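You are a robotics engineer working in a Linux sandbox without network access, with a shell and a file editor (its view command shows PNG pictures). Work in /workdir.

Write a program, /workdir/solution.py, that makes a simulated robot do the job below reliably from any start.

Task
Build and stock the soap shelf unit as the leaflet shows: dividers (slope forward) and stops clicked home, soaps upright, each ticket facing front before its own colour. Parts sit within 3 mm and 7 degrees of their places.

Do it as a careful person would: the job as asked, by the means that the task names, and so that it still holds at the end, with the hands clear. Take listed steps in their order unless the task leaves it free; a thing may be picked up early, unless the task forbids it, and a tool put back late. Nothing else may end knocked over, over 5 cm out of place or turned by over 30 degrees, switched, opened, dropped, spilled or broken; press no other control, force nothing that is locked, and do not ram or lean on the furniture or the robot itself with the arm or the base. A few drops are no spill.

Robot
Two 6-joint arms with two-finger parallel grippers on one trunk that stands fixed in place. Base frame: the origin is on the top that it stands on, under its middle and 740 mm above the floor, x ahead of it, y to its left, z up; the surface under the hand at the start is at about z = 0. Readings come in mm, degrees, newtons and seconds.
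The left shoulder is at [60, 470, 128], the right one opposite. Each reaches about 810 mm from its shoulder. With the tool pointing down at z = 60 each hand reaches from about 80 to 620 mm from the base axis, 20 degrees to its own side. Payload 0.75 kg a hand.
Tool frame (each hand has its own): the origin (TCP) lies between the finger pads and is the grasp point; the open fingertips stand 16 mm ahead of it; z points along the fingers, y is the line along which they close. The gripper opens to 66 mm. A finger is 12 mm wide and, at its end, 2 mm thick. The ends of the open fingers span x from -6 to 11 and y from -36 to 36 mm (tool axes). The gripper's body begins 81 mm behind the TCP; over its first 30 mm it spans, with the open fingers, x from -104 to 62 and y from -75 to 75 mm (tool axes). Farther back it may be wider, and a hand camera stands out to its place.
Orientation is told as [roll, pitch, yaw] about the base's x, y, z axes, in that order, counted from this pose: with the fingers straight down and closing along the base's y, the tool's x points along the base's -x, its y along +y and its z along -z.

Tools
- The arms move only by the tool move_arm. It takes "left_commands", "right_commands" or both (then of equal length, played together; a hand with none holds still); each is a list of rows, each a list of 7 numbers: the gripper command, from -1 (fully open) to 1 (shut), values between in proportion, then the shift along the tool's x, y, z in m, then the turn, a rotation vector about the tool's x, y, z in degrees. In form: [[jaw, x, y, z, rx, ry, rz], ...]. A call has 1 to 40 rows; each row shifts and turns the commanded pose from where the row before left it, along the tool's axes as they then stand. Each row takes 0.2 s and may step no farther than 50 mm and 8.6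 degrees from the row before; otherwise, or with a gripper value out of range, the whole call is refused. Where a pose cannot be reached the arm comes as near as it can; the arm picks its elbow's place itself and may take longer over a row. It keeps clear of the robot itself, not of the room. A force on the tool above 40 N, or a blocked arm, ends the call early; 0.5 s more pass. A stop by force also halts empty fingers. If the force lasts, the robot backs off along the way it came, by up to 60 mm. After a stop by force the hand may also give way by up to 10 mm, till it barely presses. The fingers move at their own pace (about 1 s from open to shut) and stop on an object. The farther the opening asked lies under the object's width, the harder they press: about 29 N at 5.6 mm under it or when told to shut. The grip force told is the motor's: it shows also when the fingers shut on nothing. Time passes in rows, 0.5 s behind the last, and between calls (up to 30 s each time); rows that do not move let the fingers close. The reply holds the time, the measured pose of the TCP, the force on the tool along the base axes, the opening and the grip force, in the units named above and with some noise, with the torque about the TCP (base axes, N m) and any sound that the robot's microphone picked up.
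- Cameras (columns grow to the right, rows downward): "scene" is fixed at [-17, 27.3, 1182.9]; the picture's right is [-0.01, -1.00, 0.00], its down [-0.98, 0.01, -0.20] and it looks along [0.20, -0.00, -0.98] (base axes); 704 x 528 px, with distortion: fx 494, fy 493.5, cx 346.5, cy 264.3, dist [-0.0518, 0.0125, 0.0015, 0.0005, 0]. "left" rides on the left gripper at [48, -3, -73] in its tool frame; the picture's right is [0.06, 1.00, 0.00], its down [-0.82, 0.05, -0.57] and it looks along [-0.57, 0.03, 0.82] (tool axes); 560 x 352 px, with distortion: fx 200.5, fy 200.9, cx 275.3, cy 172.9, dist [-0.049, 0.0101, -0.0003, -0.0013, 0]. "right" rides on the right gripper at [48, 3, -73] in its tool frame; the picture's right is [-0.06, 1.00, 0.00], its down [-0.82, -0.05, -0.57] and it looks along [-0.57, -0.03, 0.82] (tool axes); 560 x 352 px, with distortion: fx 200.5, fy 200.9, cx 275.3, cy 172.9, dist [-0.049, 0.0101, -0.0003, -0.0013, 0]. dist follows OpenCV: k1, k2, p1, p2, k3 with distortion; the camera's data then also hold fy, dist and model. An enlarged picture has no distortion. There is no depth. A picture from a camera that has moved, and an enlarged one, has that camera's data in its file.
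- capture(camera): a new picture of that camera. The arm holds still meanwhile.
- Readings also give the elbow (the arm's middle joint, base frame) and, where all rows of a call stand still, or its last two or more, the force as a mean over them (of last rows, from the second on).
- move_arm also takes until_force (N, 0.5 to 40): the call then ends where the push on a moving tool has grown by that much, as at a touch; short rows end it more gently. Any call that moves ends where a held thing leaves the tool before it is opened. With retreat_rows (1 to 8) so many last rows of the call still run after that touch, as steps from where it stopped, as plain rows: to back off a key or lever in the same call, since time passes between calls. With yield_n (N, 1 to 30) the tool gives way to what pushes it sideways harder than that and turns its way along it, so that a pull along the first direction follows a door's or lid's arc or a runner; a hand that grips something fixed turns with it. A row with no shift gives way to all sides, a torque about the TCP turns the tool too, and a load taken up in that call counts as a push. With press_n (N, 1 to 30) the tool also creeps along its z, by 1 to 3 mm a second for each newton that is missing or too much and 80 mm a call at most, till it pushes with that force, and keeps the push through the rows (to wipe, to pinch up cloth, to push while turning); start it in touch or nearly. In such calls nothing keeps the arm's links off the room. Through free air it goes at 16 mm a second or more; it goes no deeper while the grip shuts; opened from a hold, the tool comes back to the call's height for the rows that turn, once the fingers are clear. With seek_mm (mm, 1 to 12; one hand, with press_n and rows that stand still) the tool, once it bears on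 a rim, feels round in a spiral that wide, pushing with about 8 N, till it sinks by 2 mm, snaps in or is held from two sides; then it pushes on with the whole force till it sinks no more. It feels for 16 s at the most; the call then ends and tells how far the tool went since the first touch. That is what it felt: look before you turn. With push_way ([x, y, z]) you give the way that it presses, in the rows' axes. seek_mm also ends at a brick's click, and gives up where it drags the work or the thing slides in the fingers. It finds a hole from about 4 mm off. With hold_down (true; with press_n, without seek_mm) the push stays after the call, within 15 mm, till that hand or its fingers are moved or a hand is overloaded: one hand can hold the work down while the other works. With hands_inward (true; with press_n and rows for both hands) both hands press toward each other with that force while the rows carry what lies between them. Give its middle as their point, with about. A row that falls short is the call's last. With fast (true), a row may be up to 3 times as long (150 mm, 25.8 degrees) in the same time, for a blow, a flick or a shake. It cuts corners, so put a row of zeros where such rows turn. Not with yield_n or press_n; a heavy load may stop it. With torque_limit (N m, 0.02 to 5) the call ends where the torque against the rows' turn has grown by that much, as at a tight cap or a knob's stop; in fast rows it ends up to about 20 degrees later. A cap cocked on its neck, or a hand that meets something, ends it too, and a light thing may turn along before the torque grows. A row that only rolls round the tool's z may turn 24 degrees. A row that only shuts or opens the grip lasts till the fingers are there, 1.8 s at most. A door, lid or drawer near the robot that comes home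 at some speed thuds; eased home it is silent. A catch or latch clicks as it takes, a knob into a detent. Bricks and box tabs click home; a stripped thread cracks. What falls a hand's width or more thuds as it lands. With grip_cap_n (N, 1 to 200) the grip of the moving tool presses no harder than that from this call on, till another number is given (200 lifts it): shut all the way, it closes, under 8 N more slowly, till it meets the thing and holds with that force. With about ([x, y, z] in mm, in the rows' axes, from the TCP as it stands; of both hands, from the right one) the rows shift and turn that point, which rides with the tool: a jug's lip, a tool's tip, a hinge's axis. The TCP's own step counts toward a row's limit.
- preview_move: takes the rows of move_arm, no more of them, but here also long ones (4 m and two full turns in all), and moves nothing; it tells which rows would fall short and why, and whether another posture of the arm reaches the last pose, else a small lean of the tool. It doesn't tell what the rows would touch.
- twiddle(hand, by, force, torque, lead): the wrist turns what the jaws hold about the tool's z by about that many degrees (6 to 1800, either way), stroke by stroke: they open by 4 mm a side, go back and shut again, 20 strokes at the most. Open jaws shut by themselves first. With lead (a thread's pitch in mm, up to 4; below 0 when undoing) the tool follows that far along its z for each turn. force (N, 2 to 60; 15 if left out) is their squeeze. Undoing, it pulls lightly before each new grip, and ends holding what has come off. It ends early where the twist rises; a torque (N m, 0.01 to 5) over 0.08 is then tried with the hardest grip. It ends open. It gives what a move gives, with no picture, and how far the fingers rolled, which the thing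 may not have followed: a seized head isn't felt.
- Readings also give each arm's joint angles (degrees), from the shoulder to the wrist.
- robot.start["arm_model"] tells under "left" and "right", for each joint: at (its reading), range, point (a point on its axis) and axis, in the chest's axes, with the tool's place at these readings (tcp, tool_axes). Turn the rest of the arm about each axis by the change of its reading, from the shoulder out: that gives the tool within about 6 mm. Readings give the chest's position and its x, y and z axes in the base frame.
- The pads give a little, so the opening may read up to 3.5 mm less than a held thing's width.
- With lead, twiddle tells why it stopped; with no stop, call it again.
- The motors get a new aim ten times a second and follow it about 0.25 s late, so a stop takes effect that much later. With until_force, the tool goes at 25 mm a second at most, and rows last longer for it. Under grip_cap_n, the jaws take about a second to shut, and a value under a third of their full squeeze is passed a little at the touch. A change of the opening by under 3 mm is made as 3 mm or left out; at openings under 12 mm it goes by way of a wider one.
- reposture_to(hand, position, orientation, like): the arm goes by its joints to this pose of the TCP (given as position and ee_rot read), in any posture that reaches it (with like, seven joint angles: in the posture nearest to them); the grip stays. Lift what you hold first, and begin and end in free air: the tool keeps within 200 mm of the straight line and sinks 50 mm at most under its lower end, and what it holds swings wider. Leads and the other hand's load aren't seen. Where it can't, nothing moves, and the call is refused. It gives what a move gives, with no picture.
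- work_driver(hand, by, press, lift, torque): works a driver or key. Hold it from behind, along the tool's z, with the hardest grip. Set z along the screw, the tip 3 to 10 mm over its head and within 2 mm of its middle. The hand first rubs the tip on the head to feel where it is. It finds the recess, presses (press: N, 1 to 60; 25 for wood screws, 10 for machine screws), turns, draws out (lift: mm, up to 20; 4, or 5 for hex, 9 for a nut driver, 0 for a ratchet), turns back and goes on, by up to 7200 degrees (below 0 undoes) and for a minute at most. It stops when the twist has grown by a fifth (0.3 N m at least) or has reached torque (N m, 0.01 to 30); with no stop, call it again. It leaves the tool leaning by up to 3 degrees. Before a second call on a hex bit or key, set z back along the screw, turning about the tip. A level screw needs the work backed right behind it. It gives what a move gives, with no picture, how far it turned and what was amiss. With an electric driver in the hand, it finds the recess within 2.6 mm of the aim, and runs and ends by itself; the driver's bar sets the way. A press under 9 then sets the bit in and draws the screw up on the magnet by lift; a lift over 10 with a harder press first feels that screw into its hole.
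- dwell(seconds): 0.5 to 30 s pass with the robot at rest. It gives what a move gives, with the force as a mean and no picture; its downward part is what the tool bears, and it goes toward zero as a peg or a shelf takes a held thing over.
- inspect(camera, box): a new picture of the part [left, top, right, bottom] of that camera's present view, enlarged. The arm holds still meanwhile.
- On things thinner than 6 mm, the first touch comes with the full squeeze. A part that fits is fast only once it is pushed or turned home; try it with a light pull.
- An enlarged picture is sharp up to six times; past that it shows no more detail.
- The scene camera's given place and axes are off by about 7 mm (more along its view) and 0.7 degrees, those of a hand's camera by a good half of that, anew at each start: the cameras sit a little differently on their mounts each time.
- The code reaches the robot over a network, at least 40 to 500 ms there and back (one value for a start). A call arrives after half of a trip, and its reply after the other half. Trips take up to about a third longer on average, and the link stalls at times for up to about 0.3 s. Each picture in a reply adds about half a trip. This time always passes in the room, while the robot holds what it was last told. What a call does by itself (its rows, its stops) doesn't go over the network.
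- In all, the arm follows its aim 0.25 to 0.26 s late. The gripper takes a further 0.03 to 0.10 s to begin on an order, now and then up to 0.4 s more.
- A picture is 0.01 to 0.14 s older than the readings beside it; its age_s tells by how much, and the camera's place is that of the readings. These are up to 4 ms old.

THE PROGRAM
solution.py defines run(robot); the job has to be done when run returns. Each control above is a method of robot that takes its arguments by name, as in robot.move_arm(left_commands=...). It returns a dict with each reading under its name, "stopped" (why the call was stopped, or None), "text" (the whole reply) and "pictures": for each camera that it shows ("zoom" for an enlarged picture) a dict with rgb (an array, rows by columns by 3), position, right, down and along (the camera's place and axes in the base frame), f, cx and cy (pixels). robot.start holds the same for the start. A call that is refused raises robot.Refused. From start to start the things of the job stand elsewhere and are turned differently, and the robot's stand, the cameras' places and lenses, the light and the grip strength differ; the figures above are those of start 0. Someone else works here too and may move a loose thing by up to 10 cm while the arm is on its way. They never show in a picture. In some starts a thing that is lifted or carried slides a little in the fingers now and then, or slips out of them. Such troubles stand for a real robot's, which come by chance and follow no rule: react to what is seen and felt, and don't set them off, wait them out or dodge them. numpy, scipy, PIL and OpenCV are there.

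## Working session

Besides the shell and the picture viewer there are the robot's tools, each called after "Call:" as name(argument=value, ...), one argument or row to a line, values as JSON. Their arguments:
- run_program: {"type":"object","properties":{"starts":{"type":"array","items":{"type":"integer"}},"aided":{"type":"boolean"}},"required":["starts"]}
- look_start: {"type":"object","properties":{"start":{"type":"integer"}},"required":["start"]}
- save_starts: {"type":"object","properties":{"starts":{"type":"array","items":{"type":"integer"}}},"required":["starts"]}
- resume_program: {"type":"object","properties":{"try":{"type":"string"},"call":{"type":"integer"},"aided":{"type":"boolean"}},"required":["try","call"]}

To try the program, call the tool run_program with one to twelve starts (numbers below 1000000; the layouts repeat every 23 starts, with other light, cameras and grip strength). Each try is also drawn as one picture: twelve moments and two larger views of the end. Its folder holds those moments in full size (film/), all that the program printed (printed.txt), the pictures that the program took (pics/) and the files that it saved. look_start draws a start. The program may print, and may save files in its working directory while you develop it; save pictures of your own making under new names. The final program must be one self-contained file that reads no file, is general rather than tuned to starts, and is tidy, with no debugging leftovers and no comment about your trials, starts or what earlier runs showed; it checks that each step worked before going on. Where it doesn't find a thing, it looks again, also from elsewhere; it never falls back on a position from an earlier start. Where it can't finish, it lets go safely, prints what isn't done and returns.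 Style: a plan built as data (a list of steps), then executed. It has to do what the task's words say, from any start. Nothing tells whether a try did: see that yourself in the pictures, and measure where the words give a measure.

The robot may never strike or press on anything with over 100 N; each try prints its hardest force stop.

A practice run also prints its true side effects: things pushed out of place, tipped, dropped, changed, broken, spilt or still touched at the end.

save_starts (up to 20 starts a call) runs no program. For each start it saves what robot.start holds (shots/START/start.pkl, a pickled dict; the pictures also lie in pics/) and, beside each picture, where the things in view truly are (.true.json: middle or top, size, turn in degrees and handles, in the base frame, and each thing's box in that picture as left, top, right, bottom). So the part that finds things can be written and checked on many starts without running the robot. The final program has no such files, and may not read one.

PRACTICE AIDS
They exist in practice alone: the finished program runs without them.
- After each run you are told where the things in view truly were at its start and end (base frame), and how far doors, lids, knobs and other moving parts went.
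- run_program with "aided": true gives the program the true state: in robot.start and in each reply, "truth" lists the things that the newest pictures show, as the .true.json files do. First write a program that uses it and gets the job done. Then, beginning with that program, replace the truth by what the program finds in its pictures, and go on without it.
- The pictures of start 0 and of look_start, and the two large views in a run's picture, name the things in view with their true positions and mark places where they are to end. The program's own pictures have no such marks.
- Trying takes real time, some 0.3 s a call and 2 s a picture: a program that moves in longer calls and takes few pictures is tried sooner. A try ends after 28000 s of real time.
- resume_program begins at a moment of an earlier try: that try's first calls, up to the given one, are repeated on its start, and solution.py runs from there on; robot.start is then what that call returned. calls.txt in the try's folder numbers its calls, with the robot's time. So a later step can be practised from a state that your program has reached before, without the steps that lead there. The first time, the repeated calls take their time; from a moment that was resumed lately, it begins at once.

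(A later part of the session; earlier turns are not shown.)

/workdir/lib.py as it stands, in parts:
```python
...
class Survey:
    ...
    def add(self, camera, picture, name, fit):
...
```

Call:
run_program(
  starts=[3,4,5,8,10,11,12,13,14,15,16,17],
  aided=true,
)

```text
start 3: the program ran to its end; ended at 1161 s after 647 calls; force stops 0; side effects: none; picture: runs/015_start3/film.png
truly, at the start (base frame, mm): green price ticket middle [184.0, 89.0, 23.0], turned -82.0 degrees; green soap carton middle [114.0, -60.0, 42.0], turned 59.0 degrees; green soap carton middle [330.0, -350.0, 42.0], turned 93.0 degrees; pink price ticket middle [194.0, 25.0, 23.0], turned -82.0 degrees; pink soap carton middle [265.0, -414.0, 42.0], turned -32.0 degrees; pink soap carton middle [159.0, -342.0, 42.0], turned -148.0 degrees; orange price ticket middle [175.0, 152.0, 23.0], turned -82.0 degrees; orange soap carton middle [143.0, -185.0, 42.0], turned -3.0 degrees; orange soap carton middle [446.0, -287.0, 42.0], turned 53.0 degrees; divider middle [313.0, 107.0, 35.0], turned -172.0 degrees; divider middle [349.0, 113.0, 35.0], turned -172.0 degrees; divider middle [384.0, 118.0, 35.0], turned -172.0 degrees; divider middle [420.0, 123.0, 35.0], turned -172.0 degrees; front stop middle [215.0, 158.0, 23.0], turned -82.0 degrees; back stop middle [262.0, 165.0, 36.0], turned -82.0 degrees; front stop middle [224.0, 94.0, 23.0], turned -82.0 degrees
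truly, at the end (base frame, mm): green price ticket middle [226.0, -86.0, 26.0], turned -90.0 degrees; green soap carton middle [299.0, -87.0, 60.0], turned 90.0 degrees; green soap carton middle [270.0, -86.0, 60.0], turned 90.0 degrees; pink price ticket middle [226.0, -151.0, 26.0], turned -90.0 degrees; pink soap carton middle [270.0, -149.0, 60.0], turned 90.0 degrees; pink soap carton middle [299.0, -152.0, 60.0], turned -90.0 degrees; orange price ticket middle [226.0, -214.0, 26.0], turned -90.0 degrees; orange soap carton middle [271.0, -215.0, 60.0], turned -90.0 degrees; orange soap carton middle [299.0, -215.0, 60.0], turned -90.0 degrees; divider middle [292.0, -246.0, 38.0], turned -90.0 degrees; divider middle [292.0, -182.0, 38.0], turned -90.0 degrees; divider middle [292.0, -118.0, 38.0], turned -90.0 degrees; divider middle [292.0, -54.0, 38.0], turned -90.0 degrees; front stop middle [255.0, -86.0, 26.0], turned -90.0 degrees; front stop middle [255.0, -150.0, 26.0], turned -90.0 degrees; back stop middle [323.0, -150.0, 39.0], turned -90.0 degrees

start 4: the program ran to its end; ended at 1088 s after 852 calls; force stops 0; side effects: soaps neem0 is still touched; picture: runs/015_start4/film.png
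truly, at the start (base frame, mm): green price ticket middle [204.0, 184.0, 23.0], turned -84.0 degrees; green soap carton middle [148.0, -48.0, 42.0], turned -72.0 degrees; green soap carton middle [242.0, -231.0, 42.0], turned -126.0 degrees; pink price ticket middle [211.0, 120.0, 23.0], turned -84.0 degrees; pink soap carton middle [51.0, -216.0, 42.0], turned -129.0 degrees; pink soap carton middle [402.0, -229.0, 42.0], turned 28.0 degrees; orange price ticket middle [197.0, 248.0, 23.0], turned -84.0 degrees; orange soap carton middle [191.0, -372.0, 42.0], turned 143.0 degrees; orange soap carton middle [426.0, -133.0, 42.0], turned 161.0 degrees; divider middle [333.0, 198.0, 35.0], turned -174.0 degrees; divider middle [369.0, 201.0, 35.0], turned -174.0 degrees; divider middle [405.0, 205.0, 35.0], turned -174.0 degrees; divider middle [441.0, 209.0, 35.0], turned -174.0 degrees; front stop middle [237.0, 252.0, 23.0], turned -84.0 degrees; back stop middle [284.0, 257.0, 36.0], turned -84.0 degrees; front stop middle [244.0, 188.0, 23.0], turned -84.0 degrees
truly, at the end (base frame, mm): green price ticket middle [226.0, 14.0, 26.0], turned -90.0 degrees; green soap carton middle [298.0, -519.0, 222.0], turned -98.0 degrees; green soap carton middle [242.0, -231.0, 42.0], turned -126.0 degrees; pink price ticket middle [226.0, -50.0, 26.0], turned -90.0 degrees; pink soap carton middle [51.0, -216.0, 42.0], turned -129.0 degrees; pink soap carton middle [402.0, -229.0, 42.0], turned 28.0 degrees; orange price ticket middle [225.0, -113.0, 26.0], turned -90.0 degrees; orange soap carton middle [191.0, -372.0, 42.0], turned 143.0 degrees; orange soap carton middle [271.0, -115.0, 60.0], turned 89.0 degrees; divider middle [292.0, -146.0, 38.0], turned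 -90.0 degrees; divider middle [292.0, -82.0, 38.0], turned -90.0 degrees; divider middle [292.0, -18.0, 38.0], turned -90.0 degrees; divider middle [292.0, 46.0, 38.0], turned -90.0 degrees; front stop middle [255.0, 14.0, 26.0], turned -90.0 degrees; back stop middle [323.0, 14.0, 39.0], turned -90.0 degrees; front stop middle [255.0, -50.0, 26.0], turned -90.0 degrees

start 5: the program ran to its end; ended at 970 s after 660 calls; force stops 0; side effects: none; picture: runs/015_start5/film.png
truly, at the start (base frame, mm): green price ticket middle [155.0, 255.0, 23.0], turned -87.0 degrees; green soap carton middle [433.0, -110.0, 42.0], turned 81.0 degrees; green soap carton middle [420.0, -193.0, 42.0], turned -174.0 degrees; pink price ticket middle [159.0, 192.0, 23.0], turned -87.0 degrees; pink soap carton middle [120.0, -11.0, 42.0], turned 113.0 degrees; pink soap carton middle [335.0, -236.0, 42.0], turned 178.0 degrees; orange price ticket middle [152.0, 319.0, 23.0], turned -87.0 degrees; orange soap carton middle [248.0, -243.0, 42.0], turned -134.0 degrees; orange soap carton middle [351.0, -376.0, 42.0], turned -130.0 degrees; divider middle [285.0, 263.0, 35.0], turned -177.0 degrees; divider middle [321.0, 265.0, 35.0], turned -177.0 degrees; divider middle [357.0, 267.0, 35.0], turned -177.0 degrees; divider middle [393.0, 269.0, 35.0], turned -177.0 degrees; front stop middle [191.0, 322.0, 23.0], turned -87.0 degrees; back stop middle [239.0, 324.0, 36.0], turned -87.0 degrees; front stop middle [195.0, 258.0, 23.0], turned -87.0 degrees
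truly, at the end (base frame, mm): green price ticket middle [226.0, 64.0, 26.0], turned -90.0 degrees; green soap carton middle [271.0, 64.0, 60.0], turned 90.0 degrees; green soap carton middle [299.0, 65.0, 60.0], turned -90.0 degrees; pink price ticket middle [226.0, 0.0, 26.0], turned -90.0 degrees; pink soap carton middle [299.0, 1.0, 60.0], turned 90.0 degrees; pink soap carton middle [270.0, 0.0, 60.0], turned -90.0 degrees; orange price ticket middle [226.0, -64.0, 26.0], turned -90.0 degrees; orange soap carton middle [299.0, -65.0, 60.0], turned 90.0 degrees; orange soap carton middle [271.0, -64.0, 60.0], turned -90.0 degrees; divider middle [292.0, -96.0, 38.0], turned -90.0 degrees; divider middle [292.0, -32.0, 38.0], turned -90.0 degrees; divider middle [292.0, 32.0, 38.0], turned -90.0 degrees; divider middle [292.0, 96.0, 38.0], turned -90.0 degrees; front stop middle [255.0, 64.0, 26.0], turned -90.0 degrees; front stop middle [255.0, 0.0, 26.0], turned -90.0 degrees; back stop middle [323.0, -64.0, 39.0], turned -90.0 degrees

start 8: the program ran to its end; ended at 922 s after 712 calls; force stops 0; side effects: none; picture: runs/015_start8/film.png
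truly, at the start (base frame, mm): green price ticket middle [158.0, 225.0, 23.0], turned -89.0 degrees; green soap carton middle [410.0, -113.0, 42.0], turned -118.0 degrees; green soap carton middle [270.0, -276.0, 42.0], turned -51.0 degrees; pink price ticket middle [159.0, 161.0, 23.0], turned -89.0 degrees; pink soap carton middle [406.0, 59.0, 42.0], turned -94.0 degrees; pink soap carton middle [390.0, -212.0, 42.0], turned 155.0 degrees; orange price ticket middle [156.0, 289.0, 23.0], turned -89.0 degrees; orange soap carton middle [114.0, 36.0, 42.0], turned -45.0 degrees; orange soap carton middle [492.0, -262.0, 42.0], turned -159.0 degrees; divider middle [288.0, 228.0, 35.0], turned -179.0 degrees; divider middle [323.0, 229.0, 35.0], turned -179.0 degrees; divider middle [359.0, 230.0, 35.0], turned -179.0 degrees; divider middle [395.0, 231.0, 35.0], turned -179.0 degrees; front stop middle [196.0, 290.0, 23.0], turned -89.0 degrees; back stop middle [244.0, 291.0, 36.0], turned -89.0 degrees; front stop middle [198.0, 226.0, 23.0], turned -89.0 degrees
truly, at the end (base frame, mm): green price ticket middle [226.0, 14.0, 26.0], turned -90.0 degrees; green soap carton middle [299.0, 15.0, 60.0], turned -90.0 degrees; green soap carton middle [271.0, 14.0, 60.0], turned -90.0 degrees; pink price ticket middle [226.0, -50.0, 26.0], turned -90.0 degrees; pink soap carton middle [406.0, 59.0, 42.0], turned -94.0 degrees; pink soap carton middle [272.0, -50.0, 60.0], turned -90.0 degrees; orange price ticket middle [226.0, -114.0, 26.0], turned -90.0 degrees; orange soap carton middle [271.0, -112.0, 60.0], turned -90.0 degrees; orange soap carton middle [300.0, -111.0, 60.0], turned 90.0 degrees; divider middle [292.0, -146.0, 38.0], turned -90.0 degrees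; divider middle [292.0, -82.0, 38.0], turned -90.0 degrees; divider middle [292.0, -18.0, 38.0], turned -90.0 degrees; divider middle [292.0, 46.0, 38.0], turned -90.0 degrees; front stop middle [255.0, 14.0, 26.0], turned -90.0 degrees; back stop middle [323.0, 14.0, 39.0], turned -90.0 degrees; front stop middle [255.0, -50.0, 26.0], turned -90.0 degrees

start 10: the program ran to its end; ended at 1104 s after 725 calls; force stops 0; side effects: none; picture: runs/015_start10/film.png
truly, at the start (base frame, mm): green price ticket middle [169.0, 204.0, 23.0], turned -85.0 degrees; green soap carton middle [208.0, -451.0, 42.0], turned 80.0 degrees; green soap carton middle [229.0, -317.0, 42.0], turned 170.0 degrees; pink price ticket middle [174.0, 140.0, 23.0], turned -85.0 degrees; pink soap carton middle [125.0, -25.0, 42.0], turned 41.0 degrees; pink soap carton middle [113.0, -203.0, 42.0], turned 32.0 degrees; orange price ticket middle [164.0, 267.0, 23.0], turned -85.0 degrees; orange soap carton middle [65.0, -298.0, 42.0], turned -123.0 degrees; orange soap carton middle [437.0, -216.0, 42.0], turned -111.0 degrees; divider middle [299.0, 214.0, 35.0], turned -175.0 degrees; divider middle [334.0, 217.0, 35.0], turned -175.0 degrees; divider middle [370.0, 220.0, 35.0], turned -175.0 degrees; divider middle [406.0, 223.0, 35.0], turned -175.0 degrees; front stop middle [204.0, 271.0, 23.0], turned -85.0 degrees; back stop middle [251.0, 275.0, 36.0], turned -85.0 degrees; front stop middle [209.0, 207.0, 23.0], turned -85.0 degrees
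truly, at the end (base frame, mm): green price ticket middle [226.0, 14.0, 26.0], turned -90.0 degrees; green soap carton middle [300.0, 15.0, 60.0], turned 90.0 degrees; green soap carton middle [271.0, 14.0, 60.0], turned 90.0 degrees; pink price ticket middle [226.0, -50.0, 26.0], turned -90.0 degrees; pink soap carton middle [299.0, -50.0, 60.0], turned -90.0 degrees; pink soap carton middle [271.0, -48.0, 60.0], turned 90.0 degrees; orange price ticket middle [226.0, -114.0, 26.0], turned -90.0 degrees; orange soap carton middle [299.0, -115.0, 60.0], turned 90.0 degrees; orange soap carton middle [270.0, -115.0, 60.0], turned -90.0 degrees; divider middle [292.0, -146.0, 38.0], turned -90.0 degrees; divider middle [292.0, -82.0, 38.0], turned -90.0 degrees; divider middle [292.0, -18.0, 38.0], turned -90.0 degrees; divider middle [292.0, 46.0, 38.0], turned -90.0 degrees; front stop middle [255.0, 14.0, 26.0], turned -90.0 degrees; back stop middle [323.0, 14.0, 39.0], turned -90.0 degrees; front stop middle [255.0, -50.0, 26.0], turned -90.0 degrees

start 11: the program ran to its end; ended at 899 s after 685 calls; force stops 0; side effects: none; picture: runs/015_start11/film.png
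truly, at the start (base frame, mm): green price ticket middle [218.0, 184.0, 23.0], turned -85.0 degrees; green soap carton middle [52.0, -231.0, 42.0], turned 9.0 degrees; green soap carton middle [269.0, -221.0, 42.0], turned -99.0 degrees; pink price ticket middle [224.0, 120.0, 23.0], turned -85.0 degrees; pink soap carton middle [323.0, -217.0, 42.0], turned -97.0 degrees; pink soap carton middle [413.0, -26.0, 42.0], turned -137.0 degrees; orange price ticket middle [212.0, 248.0, 23.0], turned -85.0 degrees; orange soap carton middle [397.0, -296.0, 42.0], turned 62.0 degrees; orange soap carton middle [49.0, -115.0, 42.0], turned -65.0 degrees; divider middle [347.0, 196.0, 35.0], turned -175.0 degrees; divider middle [383.0, 199.0, 35.0], turned -175.0 degrees; divider middle [419.0, 202.0, 35.0], turned -175.0 degrees; divider middle [455.0, 206.0, 35.0], turned -175.0 degrees; front stop middle [252.0, 251.0, 23.0], turned -85.0 degrees; back stop middle [299.0, 256.0, 36.0], turned -85.0 degrees; front stop middle [258.0, 187.0, 23.0], turned -85.0 degrees
truly, at the end (base frame, mm): green price ticket middle [226.0, 15.0, 26.0], turned -90.0 degrees; green soap carton middle [271.0, 15.0, 60.0], turned -90.0 degrees; green soap carton middle [300.0, 16.0, 60.0], turned -90.0 degrees; pink price ticket middle [226.0, -50.0, 26.0], turned -90.0 degrees; pink soap carton middle [300.0, -49.0, 60.0], turned -90.0 degrees; pink soap carton middle [271.0, -49.0, 60.0], turned -90.0 degrees; orange price ticket middle [226.0, -113.0, 26.0], turned -90.0 degrees; orange soap carton middle [271.0, -113.0, 60.0], turned 90.0 degrees; orange soap carton middle [299.0, -114.0, 60.0], turned -90.0 degrees; divider middle [292.0, -18.0, 38.0], turned -90.0 degrees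; divider middle [292.0, -146.0, 38.0], turned -90.0 degrees; divider middle [292.0, -82.0, 38.0], turned -90.0 degrees; divider middle [292.0, 46.0, 38.0], turned -90.0 degrees; front stop middle [255.0, 14.0, 26.0], turned -90.0 degrees; back stop middle [323.0, 14.0, 39.0], turned -90.0 degrees; front stop middle [255.0, -50.0, 26.0], turned -90.0 degrees

start 12: the program ran to its end; ended at 944 s after 682 calls; force stops 0; side effects: none; picture: runs/015_start12/film.png
truly, at the start (base frame, mm): green price ticket middle [206.0, 180.0, 23.0], turned -81.0 degrees; green soap carton middle [158.0, -71.0, 42.0], turned 175.0 degrees; green soap carton middle [457.0, -211.0, 42.0], turned -51.0 degrees; pink price ticket middle [215.0, 117.0, 23.0], turned -81.0 degrees; pink soap carton middle [448.0, -291.0, 42.0], turned -16.0 degrees; orange price ticket middle [196.0, 243.0, 23.0], turned -81.0 degrees; orange soap carton middle [78.0, -147.0, 42.0], turned 158.0 degrees; orange soap carton middle [370.0, -449.0, 42.0], turned -38.0 degrees; divider middle [334.0, 200.0, 35.0], turned -171.0 degrees; divider middle [370.0, 205.0, 35.0], turned -171.0 degrees; divider middle [405.0, 210.0, 35.0], turned -171.0 degrees; divider middle [441.0, 216.0, 35.0], turned -171.0 degrees; front stop middle [236.0, 249.0, 23.0], turned -81.0 degrees; back stop middle [283.0, 256.0, 36.0], turned -81.0 degrees; front stop middle [245.0, 186.0, 23.0], turned -81.0 degrees; back stop middle [292.0, 193.0, 36.0], turned -81.0 degrees
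truly, at the end (base frame, mm): green price ticket middle [226.0, 14.0, 26.0], turned -90.0 degrees; green soap carton middle [270.0, 15.0, 60.0], turned 90.0 degrees; green soap carton middle [299.0, 16.0, 60.0], turned -90.0 degrees; pink price ticket middle [226.0, -50.0, 26.0], turned -90.0 degrees; pink soap carton middle [270.0, -50.0, 60.0], turned 90.0 degrees; pink soap carton middle [300.0, -49.0, 60.0], turned 91.0 degrees; orange price ticket middle [226.0, -114.0, 26.0], turned -90.0 degrees; orange soap carton middle [270.0, -114.0, 60.0], turned 90.0 degrees; orange soap carton middle [298.0, -115.0, 60.0], turned -90.0 degrees; divider middle [292.0, -146.0, 38.0], turned -90.0 degrees; divider middle [292.0, -82.0, 38.0], turned -90.0 degrees; divider middle [292.0, -18.0, 38.0], turned -90.0 degrees; divider middle [292.0, 46.0, 38.0], turned -90.0 degrees; front stop middle [255.0, 14.0, 26.0], turned -90.0 degrees; back stop middle [323.0, 14.0, 39.0], turned -90.0 degrees; front stop middle [255.0, -50.0, 26.0], turned -90.0 degrees

start 13: the program ran to its end; ended at 993 s after 695 calls; force stops 0; side effects: none; picture: runs/015_start13/film.png
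truly, at the start (base frame, mm): green price ticket middle [230.0, 127.0, 23.0], turned -84.0 degrees; green soap carton middle [407.0, -386.0, 42.0], turned -163.0 degrees; green soap carton middle [416.0, -159.0, 42.0], turned -49.0 degrees; pink price ticket middle [236.0, 64.0, 23.0], turned -84.0 degrees; pink soap carton middle [168.0, -265.0, 42.0], turned -171.0 degrees; pink soap carton middle [420.0, -34.0, 42.0], turned -142.0 degrees; orange price ticket middle [223.0, 191.0, 23.0], turned -84.0 degrees; orange soap carton middle [301.0, -266.0, 42.0], turned -84.0 degrees; orange soap carton middle [263.0, -416.0, 42.0], turned 111.0 degrees; divider middle [359.0, 141.0, 35.0], turned -174.0 degrees; divider middle [395.0, 144.0, 35.0], turned -174.0 degrees; divider middle [431.0, 148.0, 35.0], turned -174.0 degrees; divider middle [466.0, 152.0, 35.0], turned -174.0 degrees; front stop middle [263.0, 195.0, 23.0], turned -84.0 degrees; back stop middle [310.0, 200.0, 36.0], turned -84.0 degrees; front stop middle [270.0, 131.0, 23.0], turned -84.0 degrees
truly, at the end (base frame, mm): green price ticket middle [226.0, -37.0, 26.0], turned -90.0 degrees; green soap carton middle [300.0, -37.0, 60.0], turned -91.0 degrees; green soap carton middle [270.0, -36.0, 60.0], turned -90.0 degrees; pink price ticket middle [226.0, -101.0, 26.0], turned -90.0 degrees; pink soap carton middle [270.0, -100.0, 60.0], turned -90.0 degrees; pink soap carton middle [299.0, -101.0, 60.0], turned 90.0 degrees; orange price ticket middle [226.0, -165.0, 26.0], turned -90.0 degrees; orange soap carton middle [300.0, -165.0, 60.0], turned -91.0 degrees; orange soap carton middle [271.0, -165.0, 60.0], turned 89.0 degrees; divider middle [292.0, -196.0, 38.0], turned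 -90.0 degrees; divider middle [292.0, -132.0, 38.0], turned -90.0 degrees; divider middle [292.0, -4.0, 38.0], turned -90.0 degrees; divider middle [292.0, -68.0, 38.0], turned -90.0 degrees; front stop middle [255.0, -36.0, 26.0], turned -91.0 degrees; back stop middle [323.0, -36.0, 39.0], turned -90.0 degrees; front stop middle [255.0, -100.0, 26.0], turned -90.0 degrees

start 14: the program ran to its end; ended at 1034 s after 783 calls; force stops 2, the hardest at 46 N; side effects: none; picture: runs/015_start14/film.png
truly, at the start (base frame, mm): green price ticket middle [192.0, 165.0, 23.0], turned -96.0 degrees; green soap carton middle [126.0, -45.0, 42.0], turned -29.0 degrees; green soap carton middle [307.0, -456.0, 42.0], turned 32.0 degrees; pink price ticket middle [186.0, 101.0, 23.0], turned -96.0 degrees; pink soap carton middle [359.0, -377.0, 42.0], turned 105.0 degrees; pink soap carton middle [463.0, -252.0, 42.0], turned -114.0 degrees; orange price ticket middle [199.0, 229.0, 23.0], turned -96.0 degrees; orange soap carton middle [188.0, -298.0, 42.0], turned 60.0 degrees; orange soap carton middle [439.0, -171.0, 42.0], turned 145.0 degrees; divider middle [322.0, 152.0, 35.0], turned 174.0 degrees; divider middle [357.0, 148.0, 35.0], turned 174.0 degrees; divider middle [393.0, 145.0, 35.0], turned 174.0 degrees; divider middle [429.0, 141.0, 35.0], turned 174.0 degrees; front stop middle [239.0, 225.0, 23.0], turned -96.0 degrees; back stop middle [286.0, 220.0, 36.0], turned -96.0 degrees; front stop middle [232.0, 161.0, 23.0], turned -96.0 degrees
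truly, at the end (base frame, mm): green price ticket middle [226.0, -37.0, 26.0], turned -90.0 degrees; green soap carton middle [271.0, -39.0, 60.0], turned -91.0 degrees; green soap carton middle [299.0, -37.0, 60.0], turned 89.0 degrees; pink price ticket middle [226.0, -102.0, 26.0], turned -90.0 degrees; pink soap carton middle [298.0, -101.0, 60.0], turned 90.0 degrees; pink soap carton middle [271.0, -101.0, 60.0], turned -90.0 degrees; orange price ticket middle [226.0, -166.0, 26.0], turned -90.0 degrees; orange soap carton middle [299.0, -166.0, 60.0], turned 90.0 degrees; orange soap carton middle [271.0, -166.0, 60.0], turned 89.0 degrees; divider middle [292.0, -198.0, 38.0], turned -90.0 degrees; divider middle [292.0, -134.0, 38.0], turned -90.0 degrees; divider middle [292.0, -70.0, 38.0], turned -90.0 degrees; divider middle [293.0, -6.0, 38.0], turned -90.0 degrees; front stop middle [256.0, -38.0, 26.0], turned -91.0 degrees; back stop middle [324.0, -38.0, 39.0], turned -91.0 degrees; front stop middle [255.0, -102.0, 26.0], turned -90.0 degrees

start 15: the program ran to its end; ended at 1101 s after 708 calls; force stops 0; side effects: none; picture: runs/015_start15/film.png
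truly, at the start (base frame, mm): green price ticket middle [237.0, 201.0, 23.0], turned -88.0 degrees; green soap carton middle [310.0, -251.0, 42.0], turned 115.0 degrees; green soap carton middle [469.0, -265.0, 42.0], turned -68.0 degrees; pink price ticket middle [239.0, 137.0, 23.0], turned -88.0 degrees; pink soap carton middle [407.0, 43.0, 42.0], turned -173.0 degrees; pink soap carton middle [411.0, -283.0, 42.0], turned -89.0 degrees; orange price ticket middle [235.0, 265.0, 23.0], turned -88.0 degrees; orange soap carton middle [124.0, -156.0, 42.0], turned 175.0 degrees; orange soap carton middle [61.0, -292.0, 42.0], turned -94.0 degrees; divider middle [367.0, 205.0, 35.0], turned -178.0 degrees; divider middle [403.0, 206.0, 35.0], turned -178.0 degrees; divider middle [439.0, 208.0, 35.0], turned -178.0 degrees; divider middle [475.0, 209.0, 35.0], turned -178.0 degrees; front stop middle [275.0, 266.0, 23.0], turned -88.0 degrees; back stop middle [323.0, 268.0, 36.0], turned -88.0 degrees; front stop middle [277.0, 202.0, 23.0], turned -88.0 degrees
truly, at the end (base frame, mm): green price ticket middle [226.0, 15.0, 26.0], turned -90.0 degrees; green soap carton middle [300.0, 15.0, 60.0], turned 89.0 degrees; green soap carton middle [270.0, 14.0, 60.0], turned -90.0 degrees; pink price ticket middle [226.0, -50.0, 26.0], turned -90.0 degrees; pink soap carton middle [299.0, -49.0, 60.0], turned -90.0 degrees; pink soap carton middle [271.0, -51.0, 60.0], turned -90.0 degrees; orange price ticket middle [226.0, -114.0, 26.0], turned -90.0 degrees; orange soap carton middle [270.0, -115.0, 60.0], turned 90.0 degrees; orange soap carton middle [300.0, -115.0, 60.0], turned 91.0 degrees; divider middle [292.0, -146.0, 38.0], turned -90.0 degrees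; divider middle [292.0, -82.0, 38.0], turned -90.0 degrees; divider middle [292.0, -18.0, 38.0], turned -90.0 degrees; divider middle [292.0, 46.0, 38.0], turned -90.0 degrees; front stop middle [255.0, 14.0, 26.0], turned -90.0 degrees; front stop middle [255.0, -50.0, 26.0], turned -90.0 degrees; front stop middle [255.0, -114.0, 26.0], turned -90.0 degrees

start 16: the program ran to its end; ended at 926 s after 722 calls; force stops 0; side effects: none; picture: runs/015_start16/film.png
truly, at the start (base frame, mm): green price ticket middle [198.0, 177.0, 23.0], turned -89.0 degrees; green soap carton middle [414.0, -129.0, 42.0], turned -55.0 degrees; green soap carton middle [54.0, -131.0, 42.0], turned -154.0 degrees; pink price ticket middle [199.0, 113.0, 23.0], turned -89.0 degrees; pink soap carton middle [415.0, -35.0, 42.0], turned -41.0 degrees; pink soap carton middle [179.0, -290.0, 42.0], turned -141.0 degrees; orange price ticket middle [197.0, 241.0, 23.0], turned -89.0 degrees; orange soap carton middle [270.0, -268.0, 42.0], turned 117.0 degrees; orange soap carton middle [400.0, -282.0, 42.0], turned -108.0 degrees; divider middle [328.0, 179.0, 35.0], turned -179.0 degrees; divider middle [364.0, 180.0, 35.0], turned -179.0 degrees; divider middle [400.0, 180.0, 35.0], turned -179.0 degrees; divider middle [436.0, 181.0, 35.0], turned -179.0 degrees; front stop middle [237.0, 241.0, 23.0], turned -89.0 degrees; back stop middle [284.0, 242.0, 36.0], turned -89.0 degrees; front stop middle [238.0, 177.0, 23.0], turned -89.0 degrees
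truly, at the end (base frame, mm): green price ticket middle [226.0, 14.0, 26.0], turned -90.0 degrees; green soap carton middle [271.0, 13.0, 60.0], turned -90.0 degrees; green soap carton middle [300.0, 13.0, 60.0], turned -90.0 degrees; pink price ticket middle [226.0, -50.0, 26.0], turned -90.0 degrees; pink soap carton middle [299.0, -51.0, 60.0], turned -90.0 degrees; pink soap carton middle [271.0, -50.0, 60.0], turned -90.0 degrees; orange price ticket middle [226.0, -114.0, 26.0], turned -90.0 degrees; orange soap carton middle [271.0, -114.0, 60.0], turned 90.0 degrees; orange soap carton middle [300.0, -116.0, 60.0], turned -90.0 degrees; divider middle [292.0, -18.0, 38.0], turned -90.0 degrees; divider middle [292.0, -146.0, 38.0], turned -90.0 degrees; divider middle [292.0, -82.0, 38.0], turned -90.0 degrees; divider middle [292.0, 46.0, 38.0], turned -90.0 degrees; front stop middle [255.0, 14.0, 26.0], turned -90.0 degrees; back stop middle [323.0, 14.0, 39.0], turned -90.0 degrees; front stop middle [255.0, -50.0, 26.0], turned -90.0 degrees

start 17: the program ran to its end; ended at 957 s after 666 calls; force stops 0; side effects: none; picture: runs/015_start17/film.png
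truly, at the start (base frame, mm): green price ticket middle [233.0, 210.0, 23.0], turned -97.0 degrees; green soap carton middle [125.0, 35.0, 42.0], turned 126.0 degrees; green soap carton middle [138.0, -121.0, 42.0], turned -51.0 degrees; pink price ticket middle [225.0, 147.0, 23.0], turned -97.0 degrees; pink soap carton middle [426.0, -168.0, 42.0], turned 1.0 degrees; pink soap carton middle [157.0, -215.0, 42.0], turned 5.0 degrees; orange price ticket middle [241.0, 273.0, 23.0], turned -97.0 degrees; orange soap carton middle [379.0, -249.0, 42.0], turned 157.0 degrees; orange soap carton middle [425.0, -340.0, 42.0], turned -121.0 degrees; divider middle [362.0, 193.0, 35.0], turned 173.0 degrees; divider middle [398.0, 189.0, 35.0], turned 173.0 degrees; divider middle [433.0, 184.0, 35.0], turned 173.0 degrees; divider middle [469.0, 180.0, 35.0], turned 173.0 degrees; front stop middle [281.0, 268.0, 23.0], turned -97.0 degrees; back stop middle [328.0, 262.0, 36.0], turned -97.0 degrees; front stop middle [273.0, 205.0, 23.0], turned -97.0 degrees
truly, at the end (base frame, mm): green price ticket middle [226.0, 14.0, 26.0], turned -90.0 degrees; green soap carton middle [298.0, 14.0, 60.0], turned 90.0 degrees; green soap carton middle [270.0, 13.0, 60.0], turned -90.0 degrees; pink price ticket middle [226.0, -50.0, 26.0], turned -90.0 degrees; pink soap carton middle [270.0, -49.0, 60.0], turned 90.0 degrees; pink soap carton middle [299.0, -51.0, 60.0], turned -90.0 degrees; orange price ticket middle [226.0, -114.0, 26.0], turned -90.0 degrees; orange soap carton middle [270.0, -114.0, 60.0], turned 90.0 degrees; orange soap carton middle [299.0, -113.0, 60.0], turned -91.0 degrees; divider middle [292.0, -146.0, 38.0], turned -90.0 degrees; divider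 middle [292.0, -82.0, 38.0], turned -90.0 degrees; divider middle [292.0, -18.0, 38.0], turned -90.0 degrees; divider middle [292.0, 46.0, 38.0], turned -90.0 degrees; front stop middle [255.0, 14.0, 26.0], turned -90.0 degrees; back stop middle [323.0, 14.0, 39.0], turned -90.0 degrees; front stop middle [255.0, -50.0, 26.0], turned -90.0 degrees
```

```bash
cd /workdir; for s in 3 4 5 8 10 11 12 13 14 15 16 17; do echo == $s $(grep -c "HOP" runs/015_start$s/log.txt) hops $(grep -c "seat False" runs/015_start$s/log.txt) misses; grep -E "TROUBLE|LOSE|RECOVER|END.*False|Traceback|!!" runs/015_start$s/log.txt | grep -v "None snap" | cut -c1-160 | head -14; done
```

```text
== 3 21 hops 3 misses
== 4 19 hops 1 misses
 551   751 TROUBLE carry_out a soap has swivelled in the fingers
 551   751 RECOVER
 565   775 TROUBLE carry_out a soap has swivelled in the fingers
 565   775 RECOVER
 573   786 TROUBLE onward_hop there is no place to put a soap
 573   786 RECOVER
 580   791 TROUBLE onward_hop there is no place to put a soap
 580   791 RECOVER
 587   796 TROUBLE onward_hop there is no place to put a soap
 587   796 RECOVER
 594   802 TROUBLE onward_hop there is no place to put a soap
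 594   802 RECOVER
 601   807 TROUBLE onward_hop there is no place to put a soap
 601   807 RECOVER
== 5 21 hops 4 misses
== 8 23 hops 0 misses
 677   899 TROUBLE next_hop no hand reaches both the part and its place
 677   899 RECOVER
 682   899 TROUBLE next_hop no hand reaches both the part and its place
 682   899 RECOVER
 687   899 TROUBLE next_hop no hand reaches both the part and its place
 687   899 RECOVER
 692   899 TROUBLE next_hop no hand reaches both the part and its place
 692   899 RECOVER
 697   899 TROUBLE next_hop no hand reaches both the part and its place
 697   899 RECOVER
 702   899 TROUBLE next_hop no hand reaches both the part and its place
 702   899 RECOVER
 707   899 TROUBLE next_hop no hand reaches both the part and its place
 707   899 RECOVER
== 10 24 hops 1 misses
== 11 23 hops 2 misses
== 12 23 hops 0 misses
== 13 23 hops 1 misses
== 14 24 hops 6 misses
 373   531   !! stopped in row 2 (left hand): the force on the tool passed its limit at 40 N (the readings are from after the stop); the commanded pose is now t
 408   567   !! stopped in row 2 (left hand): the force on the tool passed its limit at 46 N (the readings are from after the stop); the commanded pose is now t
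 419   577   !! None pop []
== 15 24 hops 1 misses
== 16 23 hops 1 misses
== 17 23 hops 0 misses
```

```bash
cd /workdir; awk '$1>=505 && $1<=575' runs/015_start4/log.txt | cut -c1-170; echo; awk '$1>=625 && $1<=680' runs/015_start8/log.txt | grep -E "STEP|HOP|soaps|TROUBLE" | cut -c1-200; grep soaps runs/015_start8/log.txt | head -2
```

```text
 506   692   settle 2 [-1.  -0.7 -0.3 -0.3  0.1  0.6] -> [ 0.5 -0.3 -0.7 -0.4 -0.3  0. ]
 509   696   jaw 0 53.60 9.10 [-0.5 -0.7 -0.8  0.3 -0.1  0. ]
 510   698   go [ 0.2  1.1  4.4  0.2 -0.2  0. ]
 510   698   held [-0.4  0.  -0.7  0.   0.3  0. ]
 511   703   travel [-0.5  0.4  2.8  0.2  0.1  0.2]
 512   703   fit right base [-0.7 -0.6  0.1 -0.2 -0.2  0. ] 824 0.56
 513   703   hold 53.6 soap [ 1.7  1.5 -1.7  0.  -1.4  0.2] 116 0.54 true-believed [-1.6 -2.6  1.7] yaw 89.0 tilt 0
 514   705   go [1.  0.8 1.7 0.1 0.  0. ]
 515   705   fit right base [-0.4 -0.5  0.   0.  -0.2  0. ] 776 0.54
 516   705   hold 53.6 soap [ 0.1  0.6 -0.1  0.4 -0.1  0. ] 131 0.57 true-believed [-0.9 -2.3  1.9] yaw 89.0 tilt 2
 516   705   settle 0 [ 0.4  0.4  2.  -0.1  0.1  0. ] -> [ 0.4  0.4  2.  -0.1  0.1  0. ]
 517   707   go [-0.6 -0.9 -0.2  0.   0.  -0.1]
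 518   707   fit right base [-0.2 -0.1  0.3 -0.1 -0.2  0. ] 744 0.51
 519   710   go [-1.9 -1.1 -0.4 -0.1  0.   0. ]
 520   710   fit right base [ 0.   0.1  0.1  0.  -0.1  0. ] 672 0.44
 521   712   go [-2.8 -1.2 -1.  -0.3  0.5  0. ]
 522   712   fit right base [-0.3  0.1  0.   0.  -0.1  0. ] 776 0.48
 527   716   settle 5 [-3.  -1.2 -0.8 -0.2  0.4  0. ] -> [-1.9 -0.3 -0.8 -0.1  0.1 -0.1]
 528   717   go [-1.9 -1.2 -1.1 -0.2  0.3  0. ]
 528   717   seat True (0, 0) -0.37
 530   720   jaw 59 58.80 0.10 [ 0.  -0.1 -0.2  0.   0.   0. ]
 531   722   go [-1.  -1.3  0.9 -0.1  0.1 -0.1]
 532   722   fit right base [-0.2  0.   0.   0.2  0.2  0. ] 1109 0.53
 532   722   part soap [ 0.1 -0.5  0.4  0.   0.  -0.5] 146 0.95 true-believed [ 1.3 -2.1  0. ] yaw 89.0 tilt 0
 532   722   put [ 0.1 -0.5  0.   0.   0.  -0.5]
 532   722 STEP END front orange soap True
 532   722 STEP front green soap
 534   726 soaps [('g', 238, -230, 145), ('g', 143, -48, 18), ('p', 399, -227, 118), ('p', 47, -216, 142), ('o', 189, -372, 53)]
 534   726 HOP right table [143.2 -47.6] -> base [-12.2  64. ] 54/17/-0 yaw 0 0.46
 535   733   travel [-3.5 -1.3 -2.1 -0.3  0.1  0.1]
 536   733   part soap [ 3.9 -0.9  0.1  0.   0.   0. ] 152 0.63 true-believed [ 4.8 -0.4  0. ] yaw -72.0 tilt 0
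 537   734   go [-1.3 -1.6 -1.9 -0.4  0.1  0.1]
 538   734   part soap [ 0.2  0.1 -0.1  0.   0.   0. ] 163 0.64 true-believed [ 0.8 -0.8  0. ] yaw -72.0 tilt 0
 538   734   settle 0 [-1.5 -1.4 -2.  -0.3  0.1  0.1] -> [-1.5 -1.4 -2.  -0.3  0.1  0.1]
 539   736   go [-0.6 -2.1  0.  -0.4  0.1  0.1]
 540   736   part soap [-0.2 -0.1 -0.3  0.   0.   0.2] 182 0.64 true-believed [ 0.7 -1.   0. ] yaw -72.0 tilt 0
 541   738   settle 1 [-1.1 -2.1  0.2 -0.3  0.1  0.4] -> [ 0.3 -0.3 -0.2  0.2 -0.1 -0.2]
 544   741   jaw 0 53.60 8.60 [-0.5  0.6 -0.8 -0.1 -0.1 -0.1]
 545   743   go [ 0.2  0.6  5.4  0.6 -0.2  0.2]
 545   743   held [ 0.4  0.  -0.2  0.  -0.2  0. ]
 546   747   travel [-2.   0.   4.5  0.2 -0.3  0.3]
 547   747   fit right base [-0.3  0.   0.2  0.1 -0.1  0. ] 914 0.52
 548   747   hold 53.6 soap [ 0.1 -0.3 -1.3  0.2 -0.3  0.1] 115 0.32 true-believed [0.7 0.2 0.7] yaw -91.0 tilt 0
 549   751   go [-0.5  0.   1.8  0.  -0.2  0. ]
 550   751   fit right base [-0.5 -0.1  0.   0.1  0.   0. ] 885 0.54
 551   751   hold 53.6 soap [ 0.1 -0.4 -1.4  0.1 -0.3  0. ] 123 0.34 true-believed [ 1.  -0.3  1.2] yaw -91.0 tilt 0
 551   751 TROUBLE carry_out a soap has swivelled in the fingers
 551   751 RECOVER
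 553   756   jaw 0 53.60 8.60 [ 0.2  0.4 -1.7 -0.3 -0.1 -0.1]
 556   762   fit scene base [-0.5  0.3  2.   0.3  0.8 -0.1] 1891 0.57
 557   762   fit scene rack [ 0.9 -0.2 -0.2 -0.1 -0.2 -0.2] 513 0.90
 559   762   part soap [ 9.9 -7.3  0.   0.  -0.3 17.1] 101 0.36 
 559   762 soaps [('g', 238, -230, 145), ('p', 399, -227, 118), ('p', 47, -216, 142), ('o', 189, -372, 53)]
 559   762 ONWARD right -> base [-12.2  64. ]
 560   771   travel [ 1.6 -1.9 -0.5 -0.4 -0.2  0.1]
 561   771   fit right base [ 0.5 -1.  -1.3  0.   0.3 -0.1] 226 0.60
 562   771   hold 53.6 soap [-0.1 -0.1  0.1 -0.1  0.2  0. ] 56 0.22 true-believed [20.7 -0.9  5.6] yaw -90.0 tilt 52
 563   775   go [ 0.2 -1.2 -1.4 -0.3  0.1  0.3]
 564   775   fit right base [ 0.1 -0.7 -0.9 -0.1  0.1  0. ] 220 0.54
 565   775   hold 53.6 soap [-0.1 -0.2  0.2  0.   0.1  0. ] 70 0.28 true-believed [20.3 -0.9  5.3] yaw -91.0 tilt 52
 565   775 TROUBLE carry_out a soap has swivelled in the fingers
 565   775 RECOVER
 567   780   jaw 0 53.60 8.20 [ 1.4  0.2  0.3  0.1 -0.1 -0.2]
 570   786   fit scene base [-0.8  0.4  1.3  0.2  0.6  0. ] 1892 0.57
 571   786   fit scene rack [ 0.   0.1 -0.4 -0.1 -0.2  0. ] 521 0.92
 573   786   part soap [ 9.3 -9.2 -1.   0.  -0.4 13.2] 131 0.48 
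 573   786 soaps [('g', 238, -230, 145), ('p', 399, -227, 118), ('p', 47, -216, 142), ('o', 189, -372, 53), ('g', 365, -622, 23)]
 573   786 TROUBLE onward_hop there is no place to put a soap
 573   786 RECOVER
 575   790   jaw 0 53.60 9.20 [ 1.   0.7  1.5 -0.2  0.2  0. ]

 646   852 STEP END back orange soap True
 646   852 STEP back green soap
 648   860 soaps [('g', 404, -110, 152), ('p', 399, 62, -4)]
 648   860 HOP right table [ 404.2 -110.4] -> base [16.5 64. ] 54/17/-0 yaw 180 1.61
 675   893 STEP END back green soap True
 675   893 STEP back pink soap
 677   899 soaps [('p', 399, 62, -4)]
 677   899 TROUBLE next_hop no hand reaches both the part and its place
  30    49 soaps [('g', 404, -110, 152), ('g', 266, -275, 40), ('p', 399, 62, -4), ('p', 384, -208, 67), ('o', 487, -259, 111), ('o', 107, 38, 45)]
  31    49 soaps [('g', 404, -110, 152), ('g', 266, -275, 40), ('p', 399, 62, -4), ('p', 384, -208, 67), ('o', 487, -259, 111), ('o', 107, 38, 45)]
```

```bash
cd /workdir; awk '$1>=340 && $1<=450' runs/015_start14/log.txt | grep -vE "  fit |  go |travel" | cut -c1-170
```

```text
 340   487   push 5 [0.8 0.3 1.4 0.1 0.1 0.1] [2.1 1.3 6.3]
 341   488   push 12 [0.  0.  0.2 0.1 0.  0. ] [ 5.5  4.1 17.1]
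 342   489   !! None snap []
 342   489   push 18 [-0.1 -0.2  1.3  0.1  0.   0.2] [ 7.9  7.9 22.7]
 343   490   push 0 [-0.1 -0.1 -0.2  0.1  0.  -0.1] [ 1.2  2.1 -0.6]
 343   490   seat True (0, 0) -0.47
 345   492   jaw 13 12.80 0.20 [-0.5  0.2  0.   0.   0.   0.1]
 347   494   put [0. 0. 0. 0. 0. 0.]
 347   494 STEP END back stop of the orange lane True
 347   494 STEP back stop of the pink lane
 348   494 soaps [('g', 129, -40, 60), ('p', 461, -252, 155), ('p', 355, -375, 14), ('o', 439, -171, 55), ('o', 187, -294, 149), ('g', 307, -456, 121)]
 348   494 HOP left rack [80.  0.] -> base [33.2  0. ] 4/14/32 yaw -90 5.19
 353   507   settle 0 [-0.9 -0.8 -0.6  0.3  0.1  0. ] -> [-0.9 -0.8 -0.6  0.3  0.1  0. ]
 355   509   settle 0 [-0.5 -0.7 -0.1  0.3  0.  -0.2] -> [-0.5 -0.7 -0.1  0.3  0.  -0.2]
 358   512   jaw 0 2.90 32.90 [-0.7 -0.5 -0.3  0.2 -0.2  0.3]
 359   514   held [ 0.  -0.5 -0.1  0.3  0.   0. ]
 362   518   hold 2.9 back stop [-0.4  0.1 -0.1  0.   0.2  0. ] 103 0.68 
 365   522   hold 2.9 back stop [ 0.9  5.8 -1.6  6.3 -0.5  1.1] 81 0.67 
 367   524   settle 2 [-1.7 -5.5  0.8 -6.1  0.6 -0.9] -> [ 0.4 -0.1  2.8  0.3  0.3  0.2]
 369   527   push 5 [ 0.3  0.2  0.  -0.1 -0.1 -0.1] [ 1.7 -2.9  8.1]
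 370   528   push 12 [ 0.9 -0.1 -0.1  0.2  0.   0.1] [ 2.7 -4.9 16.7]
 371   529   push 18 [ 3.5  0.5 -0.3  0.3  0.5  0.1] [ 3.4 -1.5 21.3]
 372   530   push 24 [ 4.2  0.1  0.3  0.3  0.5 -0.5] [  8.8 -13.   27.8]
 373   531   !! stopped in row 2 (left hand): the force on the tool passed its limit at 40 N (the readings are from after the stop); the commanded pose is now the measure
 373   531   push 30 [-0.4  0.1  0.1  0.1 -0.2 -0.1] [ 2.9 -5.1  1.8]
 374   532   push 36 [ 0.3  0.   0.  -0.2  0.2  0.1] [  5.4 -16.4  27.5]
 375   533   push 0 [-1.2  0.5 -1.  -0.1  0.  -0.5] [-1.1  2.9 -6.2]
 375   533   seat False (0, 0) 0.52
 378   535   hold 2.9 back stop [-0.4  0.3 -0.2  0.2  0.4  0.2] 91 0.57 
 381   540   push 5 [ 2.8 -1.1  1.8  0.1  0.5 -0.1] [-2.8  3.6  1.9]
 382   541   felt [ 0.   0.  -6.1  0.   0.   0. ]
 386   545   settle 4 [ 4.9 -0.1 -1.3  0.   0.3 -0.3] -> [-0.8  0.3 -3.9  0.5  0.2 -0.4]
 388   547   push 5 [ 5.8 -1.1  5.9  0.4  0.6 -0.3] [-0.6  1.7  2.3]
 389   548   push 12 [ 3.   0.1  1.7  0.2  0.4 -0.2] [-1.3  2.9 14.2]
 390   549   push 18 [2.4 0.9 0.1 0.3 0.2 0. ] [ 4.  -3.1 23.1]
 391   550   push 24 [ 0.9 -0.5 -0.2  0.1  0.1  0.1] [ 0.6 -2.7 24.2]
 392   551   push 30 [ 0.1 -0.1  0.   0.   0.   0. ] [-3.6  1.4 27.6]
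 393   552   push 36 [ 0.5  0.1 -0.2  0.2  0.1  0.3] [ 5.  -7.8 36.5]
 394   554   push 0 [-1.2  0.2  0.2 -0.2 -0.2 -0.2] [ 0.2  0.6 -2.3]
 394   554   seat False (0, 0) -7.30
 397   556   hold 2.9 back stop [-0.1 -3.6  8.8 -2.3  0.1  0.5] 57 0.67 
 401   560   settle 4 [-2.   2.7  0.2  1.5 -0.4 -0.6] -> [-0.1 -0.5  0.2  0.4 -0.3 -0.2]
 403   562   push 5 [ 3.8 -0.3  3.   0.1  0.4 -0.1] [0.2 1.  5. ]
 404   563   push 12 [0.1 0.1 0.1 0.  0.  0. ] [ 1.2 -0.3 15.2]
 405   564   push 18 [ 1.3  0.1 -0.1  0.2  0.2  0. ] [-2.7  2.4 17.5]
 406   565   push 24 [0.1 0.1 0.  0.1 0.  0. ] [  8.2 -12.3  28. ]
 407   566   push 30 [ 0.3  0.  -0.2  0.1  0.   0.1] [ 4.  -7.8 31.3]
 408   567   !! stopped in row 2 (left hand): the force on the tool passed its limit at 46 N (the readings are from after the stop); the commanded pose is now the measure
 408   567   push 36 [ 0.9  0.2 -0.5  0.4  0.1 -0.2] [ 0.6 -0.1  0.7]
 409   568   push 0 [-1.   0.2 -0.6  0.  -0.1  0.1] [-1.   3.1 -1.7]
 409   568   seat False (0, 2) 2.15
 412   570   hold 2.9 back stop [ 0.1  0.   0.1  0.  -0.2 -0.1] 48 0.28 
 417   575   settle 5 [-1.  -3.8  0.4 -0.1 -0.3  0.1] -> [-1.9 -1.3 -1.4  0.4 -0.1  0.1]
 419   577   !! None pop []
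 419   577   push 5 [-0.4  0.1  0.6 -0.1 -0.1 -0.2] [-4.1  8.1  9.7]
 420   578   !! None snap []
 420   578   push 0 [ 0.   0.1 -0.1  0.   0.  -0.1] [-8.5 15.3 -3. ]
 420   578   seat True (0, -2) 9.87
 422   580   jaw 13 12.80 0.10 [-2.6 -1.8  0.1 -0.1 -0.3 -0.3]
 424   582   put [0. 0. 0. 0. 0. 0.]
 424   582 STEP END back stop of the pink lane True
 424   582 STEP back stop of the green lane
 425   582 soaps [('g', 129, -40, 60), ('p', 461, -252, 155), ('p', 355, -375, 14), ('o', 439, -171, 55), ('o', 187, -294, 149), ('g', 307, -456, 121)]
 425   582 HOP left rack [80. 64.] -> base [33.2 64. ] 4/14/10 yaw -90 4.60
 431   596   settle 0 [ 0.6 -0.2 -0.4  0.3 -0.1  0.1] -> [ 0.6 -0.2 -0.4  0.3 -0.1  0.1]
 433   598   settle 0 [ 0.6 -0.5  0.1  0.1 -0.1  0.1] -> [ 0.6 -0.5  0.1  0.1 -0.1  0.1]
 436   602   jaw 0 2.90 32.40 [-0.2 -0.3  0.4  0.   0.   0.1]
 437   604   held [ 0.  -0.4  0.1  0.1  0.   0. ]
 440   608   hold 2.9 back stop [-0.3  0.   0.1  0.1  0.2  0.4] 131 0.89 true-believed [-0.1 -0.2  1. ] yaw -90.0 tilt 0
 443   612   hold 2.9 back stop [0.  0.1 0.  0.4 0.  0.1] 117 0.72 true-believed [-0.2  0.5  0.2] yaw -91.0 tilt 0
 443   612   settle 0 [ 0.5  0.6 -1.3 -0.1 -0.1  0. ] -> [ 0.5  0.6 -1.3 -0.1 -0.1  0. ]
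 445   615   push 5 [ 0.8 -0.2  2.1  0.   0.1 -0.1] [0.7 0.3 8.9]
 446   616   push 12 [ 0.3 -0.1  0.3  0.   0.   0. ] [  6.9 -10.7  20. ]
 447   617   !! None snap []
 447   617   push 18 [0.1 0.1 1.1 0.  0.  0. ] [  7.3 -11.   23.5]
 448   618   push 0 [-0.1  0.1 -0.1  0.1  0.  -0.1] [-5.7  7.5 -7.9]
 448   618   seat True (0, 0) -0.29
 450   620   jaw 13 12.80 0.00 [-0.4  0.2  0.  -0.1 -0.1  0. ]
```

```bash
cd /workdir; cat > /tmp/t1.py <<'E'
import sys,pickle,glob,numpy as np
for d in sorted(sum((glob.glob('/workdir/runs/%s*'%a) for a in sys.argv[1:]),[])):
    L=pickle.load(open(d+'/log.pkl','rb'));last={};out=[]
    names=set()
    for n,e in enumerate(L):
        T=e[2].get('truth')
        if not T: continue
        for t in T:
            names.add(t['name'])
    # table soaps: cluster positions at z==42
    seen=[]
    for n,e in enumerate(L):
        for t in e[2].get('truth') or []:
            c=np.array(t['centre'],float)
            if 'soap carton' in t['name'] and abs(c[2]-42)<1 or 'soap' not in t['name'] and not any(k in t['name'] for k in('ticket','stop','divider')):
                if not any(s[0]==t['name'] and np.linalg.norm(s[1]-c)<6 for s in seen): seen.append((t['name'],c,n))
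    print(d[-10:],[(s[0][:14],s[1][:2].astype(int).tolist(),s[2]) for s in seen if s[2]>35])
print(names)
E
python3 /tmp/t1.py 013 014 015
```

```text
013_start0 []
013_start1 [('shelf deck', [283, 0], 57), ('slotted block', [262, 258], 57), ('pump', [322, 430], 58), ('pump', [262, 430], 58), ('green soap car', [163, -5], 632)]
013_start2 []
013_start3 []
013_start6 []
013_start7 []
013_start8 []
013_start9 [('shelf deck', [283, -50], 110), ('slotted block', [354, 203], 111), ('green soap car', [143, -55], 1189)]
014_start0 []
014_start6 []
014_start9 []
15_start10 [('shelf deck', [283, -50], 227), ('pump', [322, 380], 228)]
15_start11 []
15_start12 []
15_start13 []
15_start14 []
15_start15 [('shelf deck', [283, -50], 216), ('slotted block', [356, 206], 216), ('pump', [322, 380], 217), ('pump', [262, 380], 217)]
15_start16 []
15_start17 []
015_start3 [('shelf deck', [283, -150], 164), ('display plinth', [282, 580], 165), ('slotted block', [301, 106], 166)]
015_start4 []
015_start5 [('shelf deck', [283, 0], 109), ('slotted block', [274, 262], 110), ('green soap car', [132, 90], 593)]
015_start8 []
{'back stop', 'orange price ticket', 'divider', 'green soap carton', 'pink soap carton', 'green price ticket', 'front stop', 'orange soap carton', 'pink price ticket'}
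```

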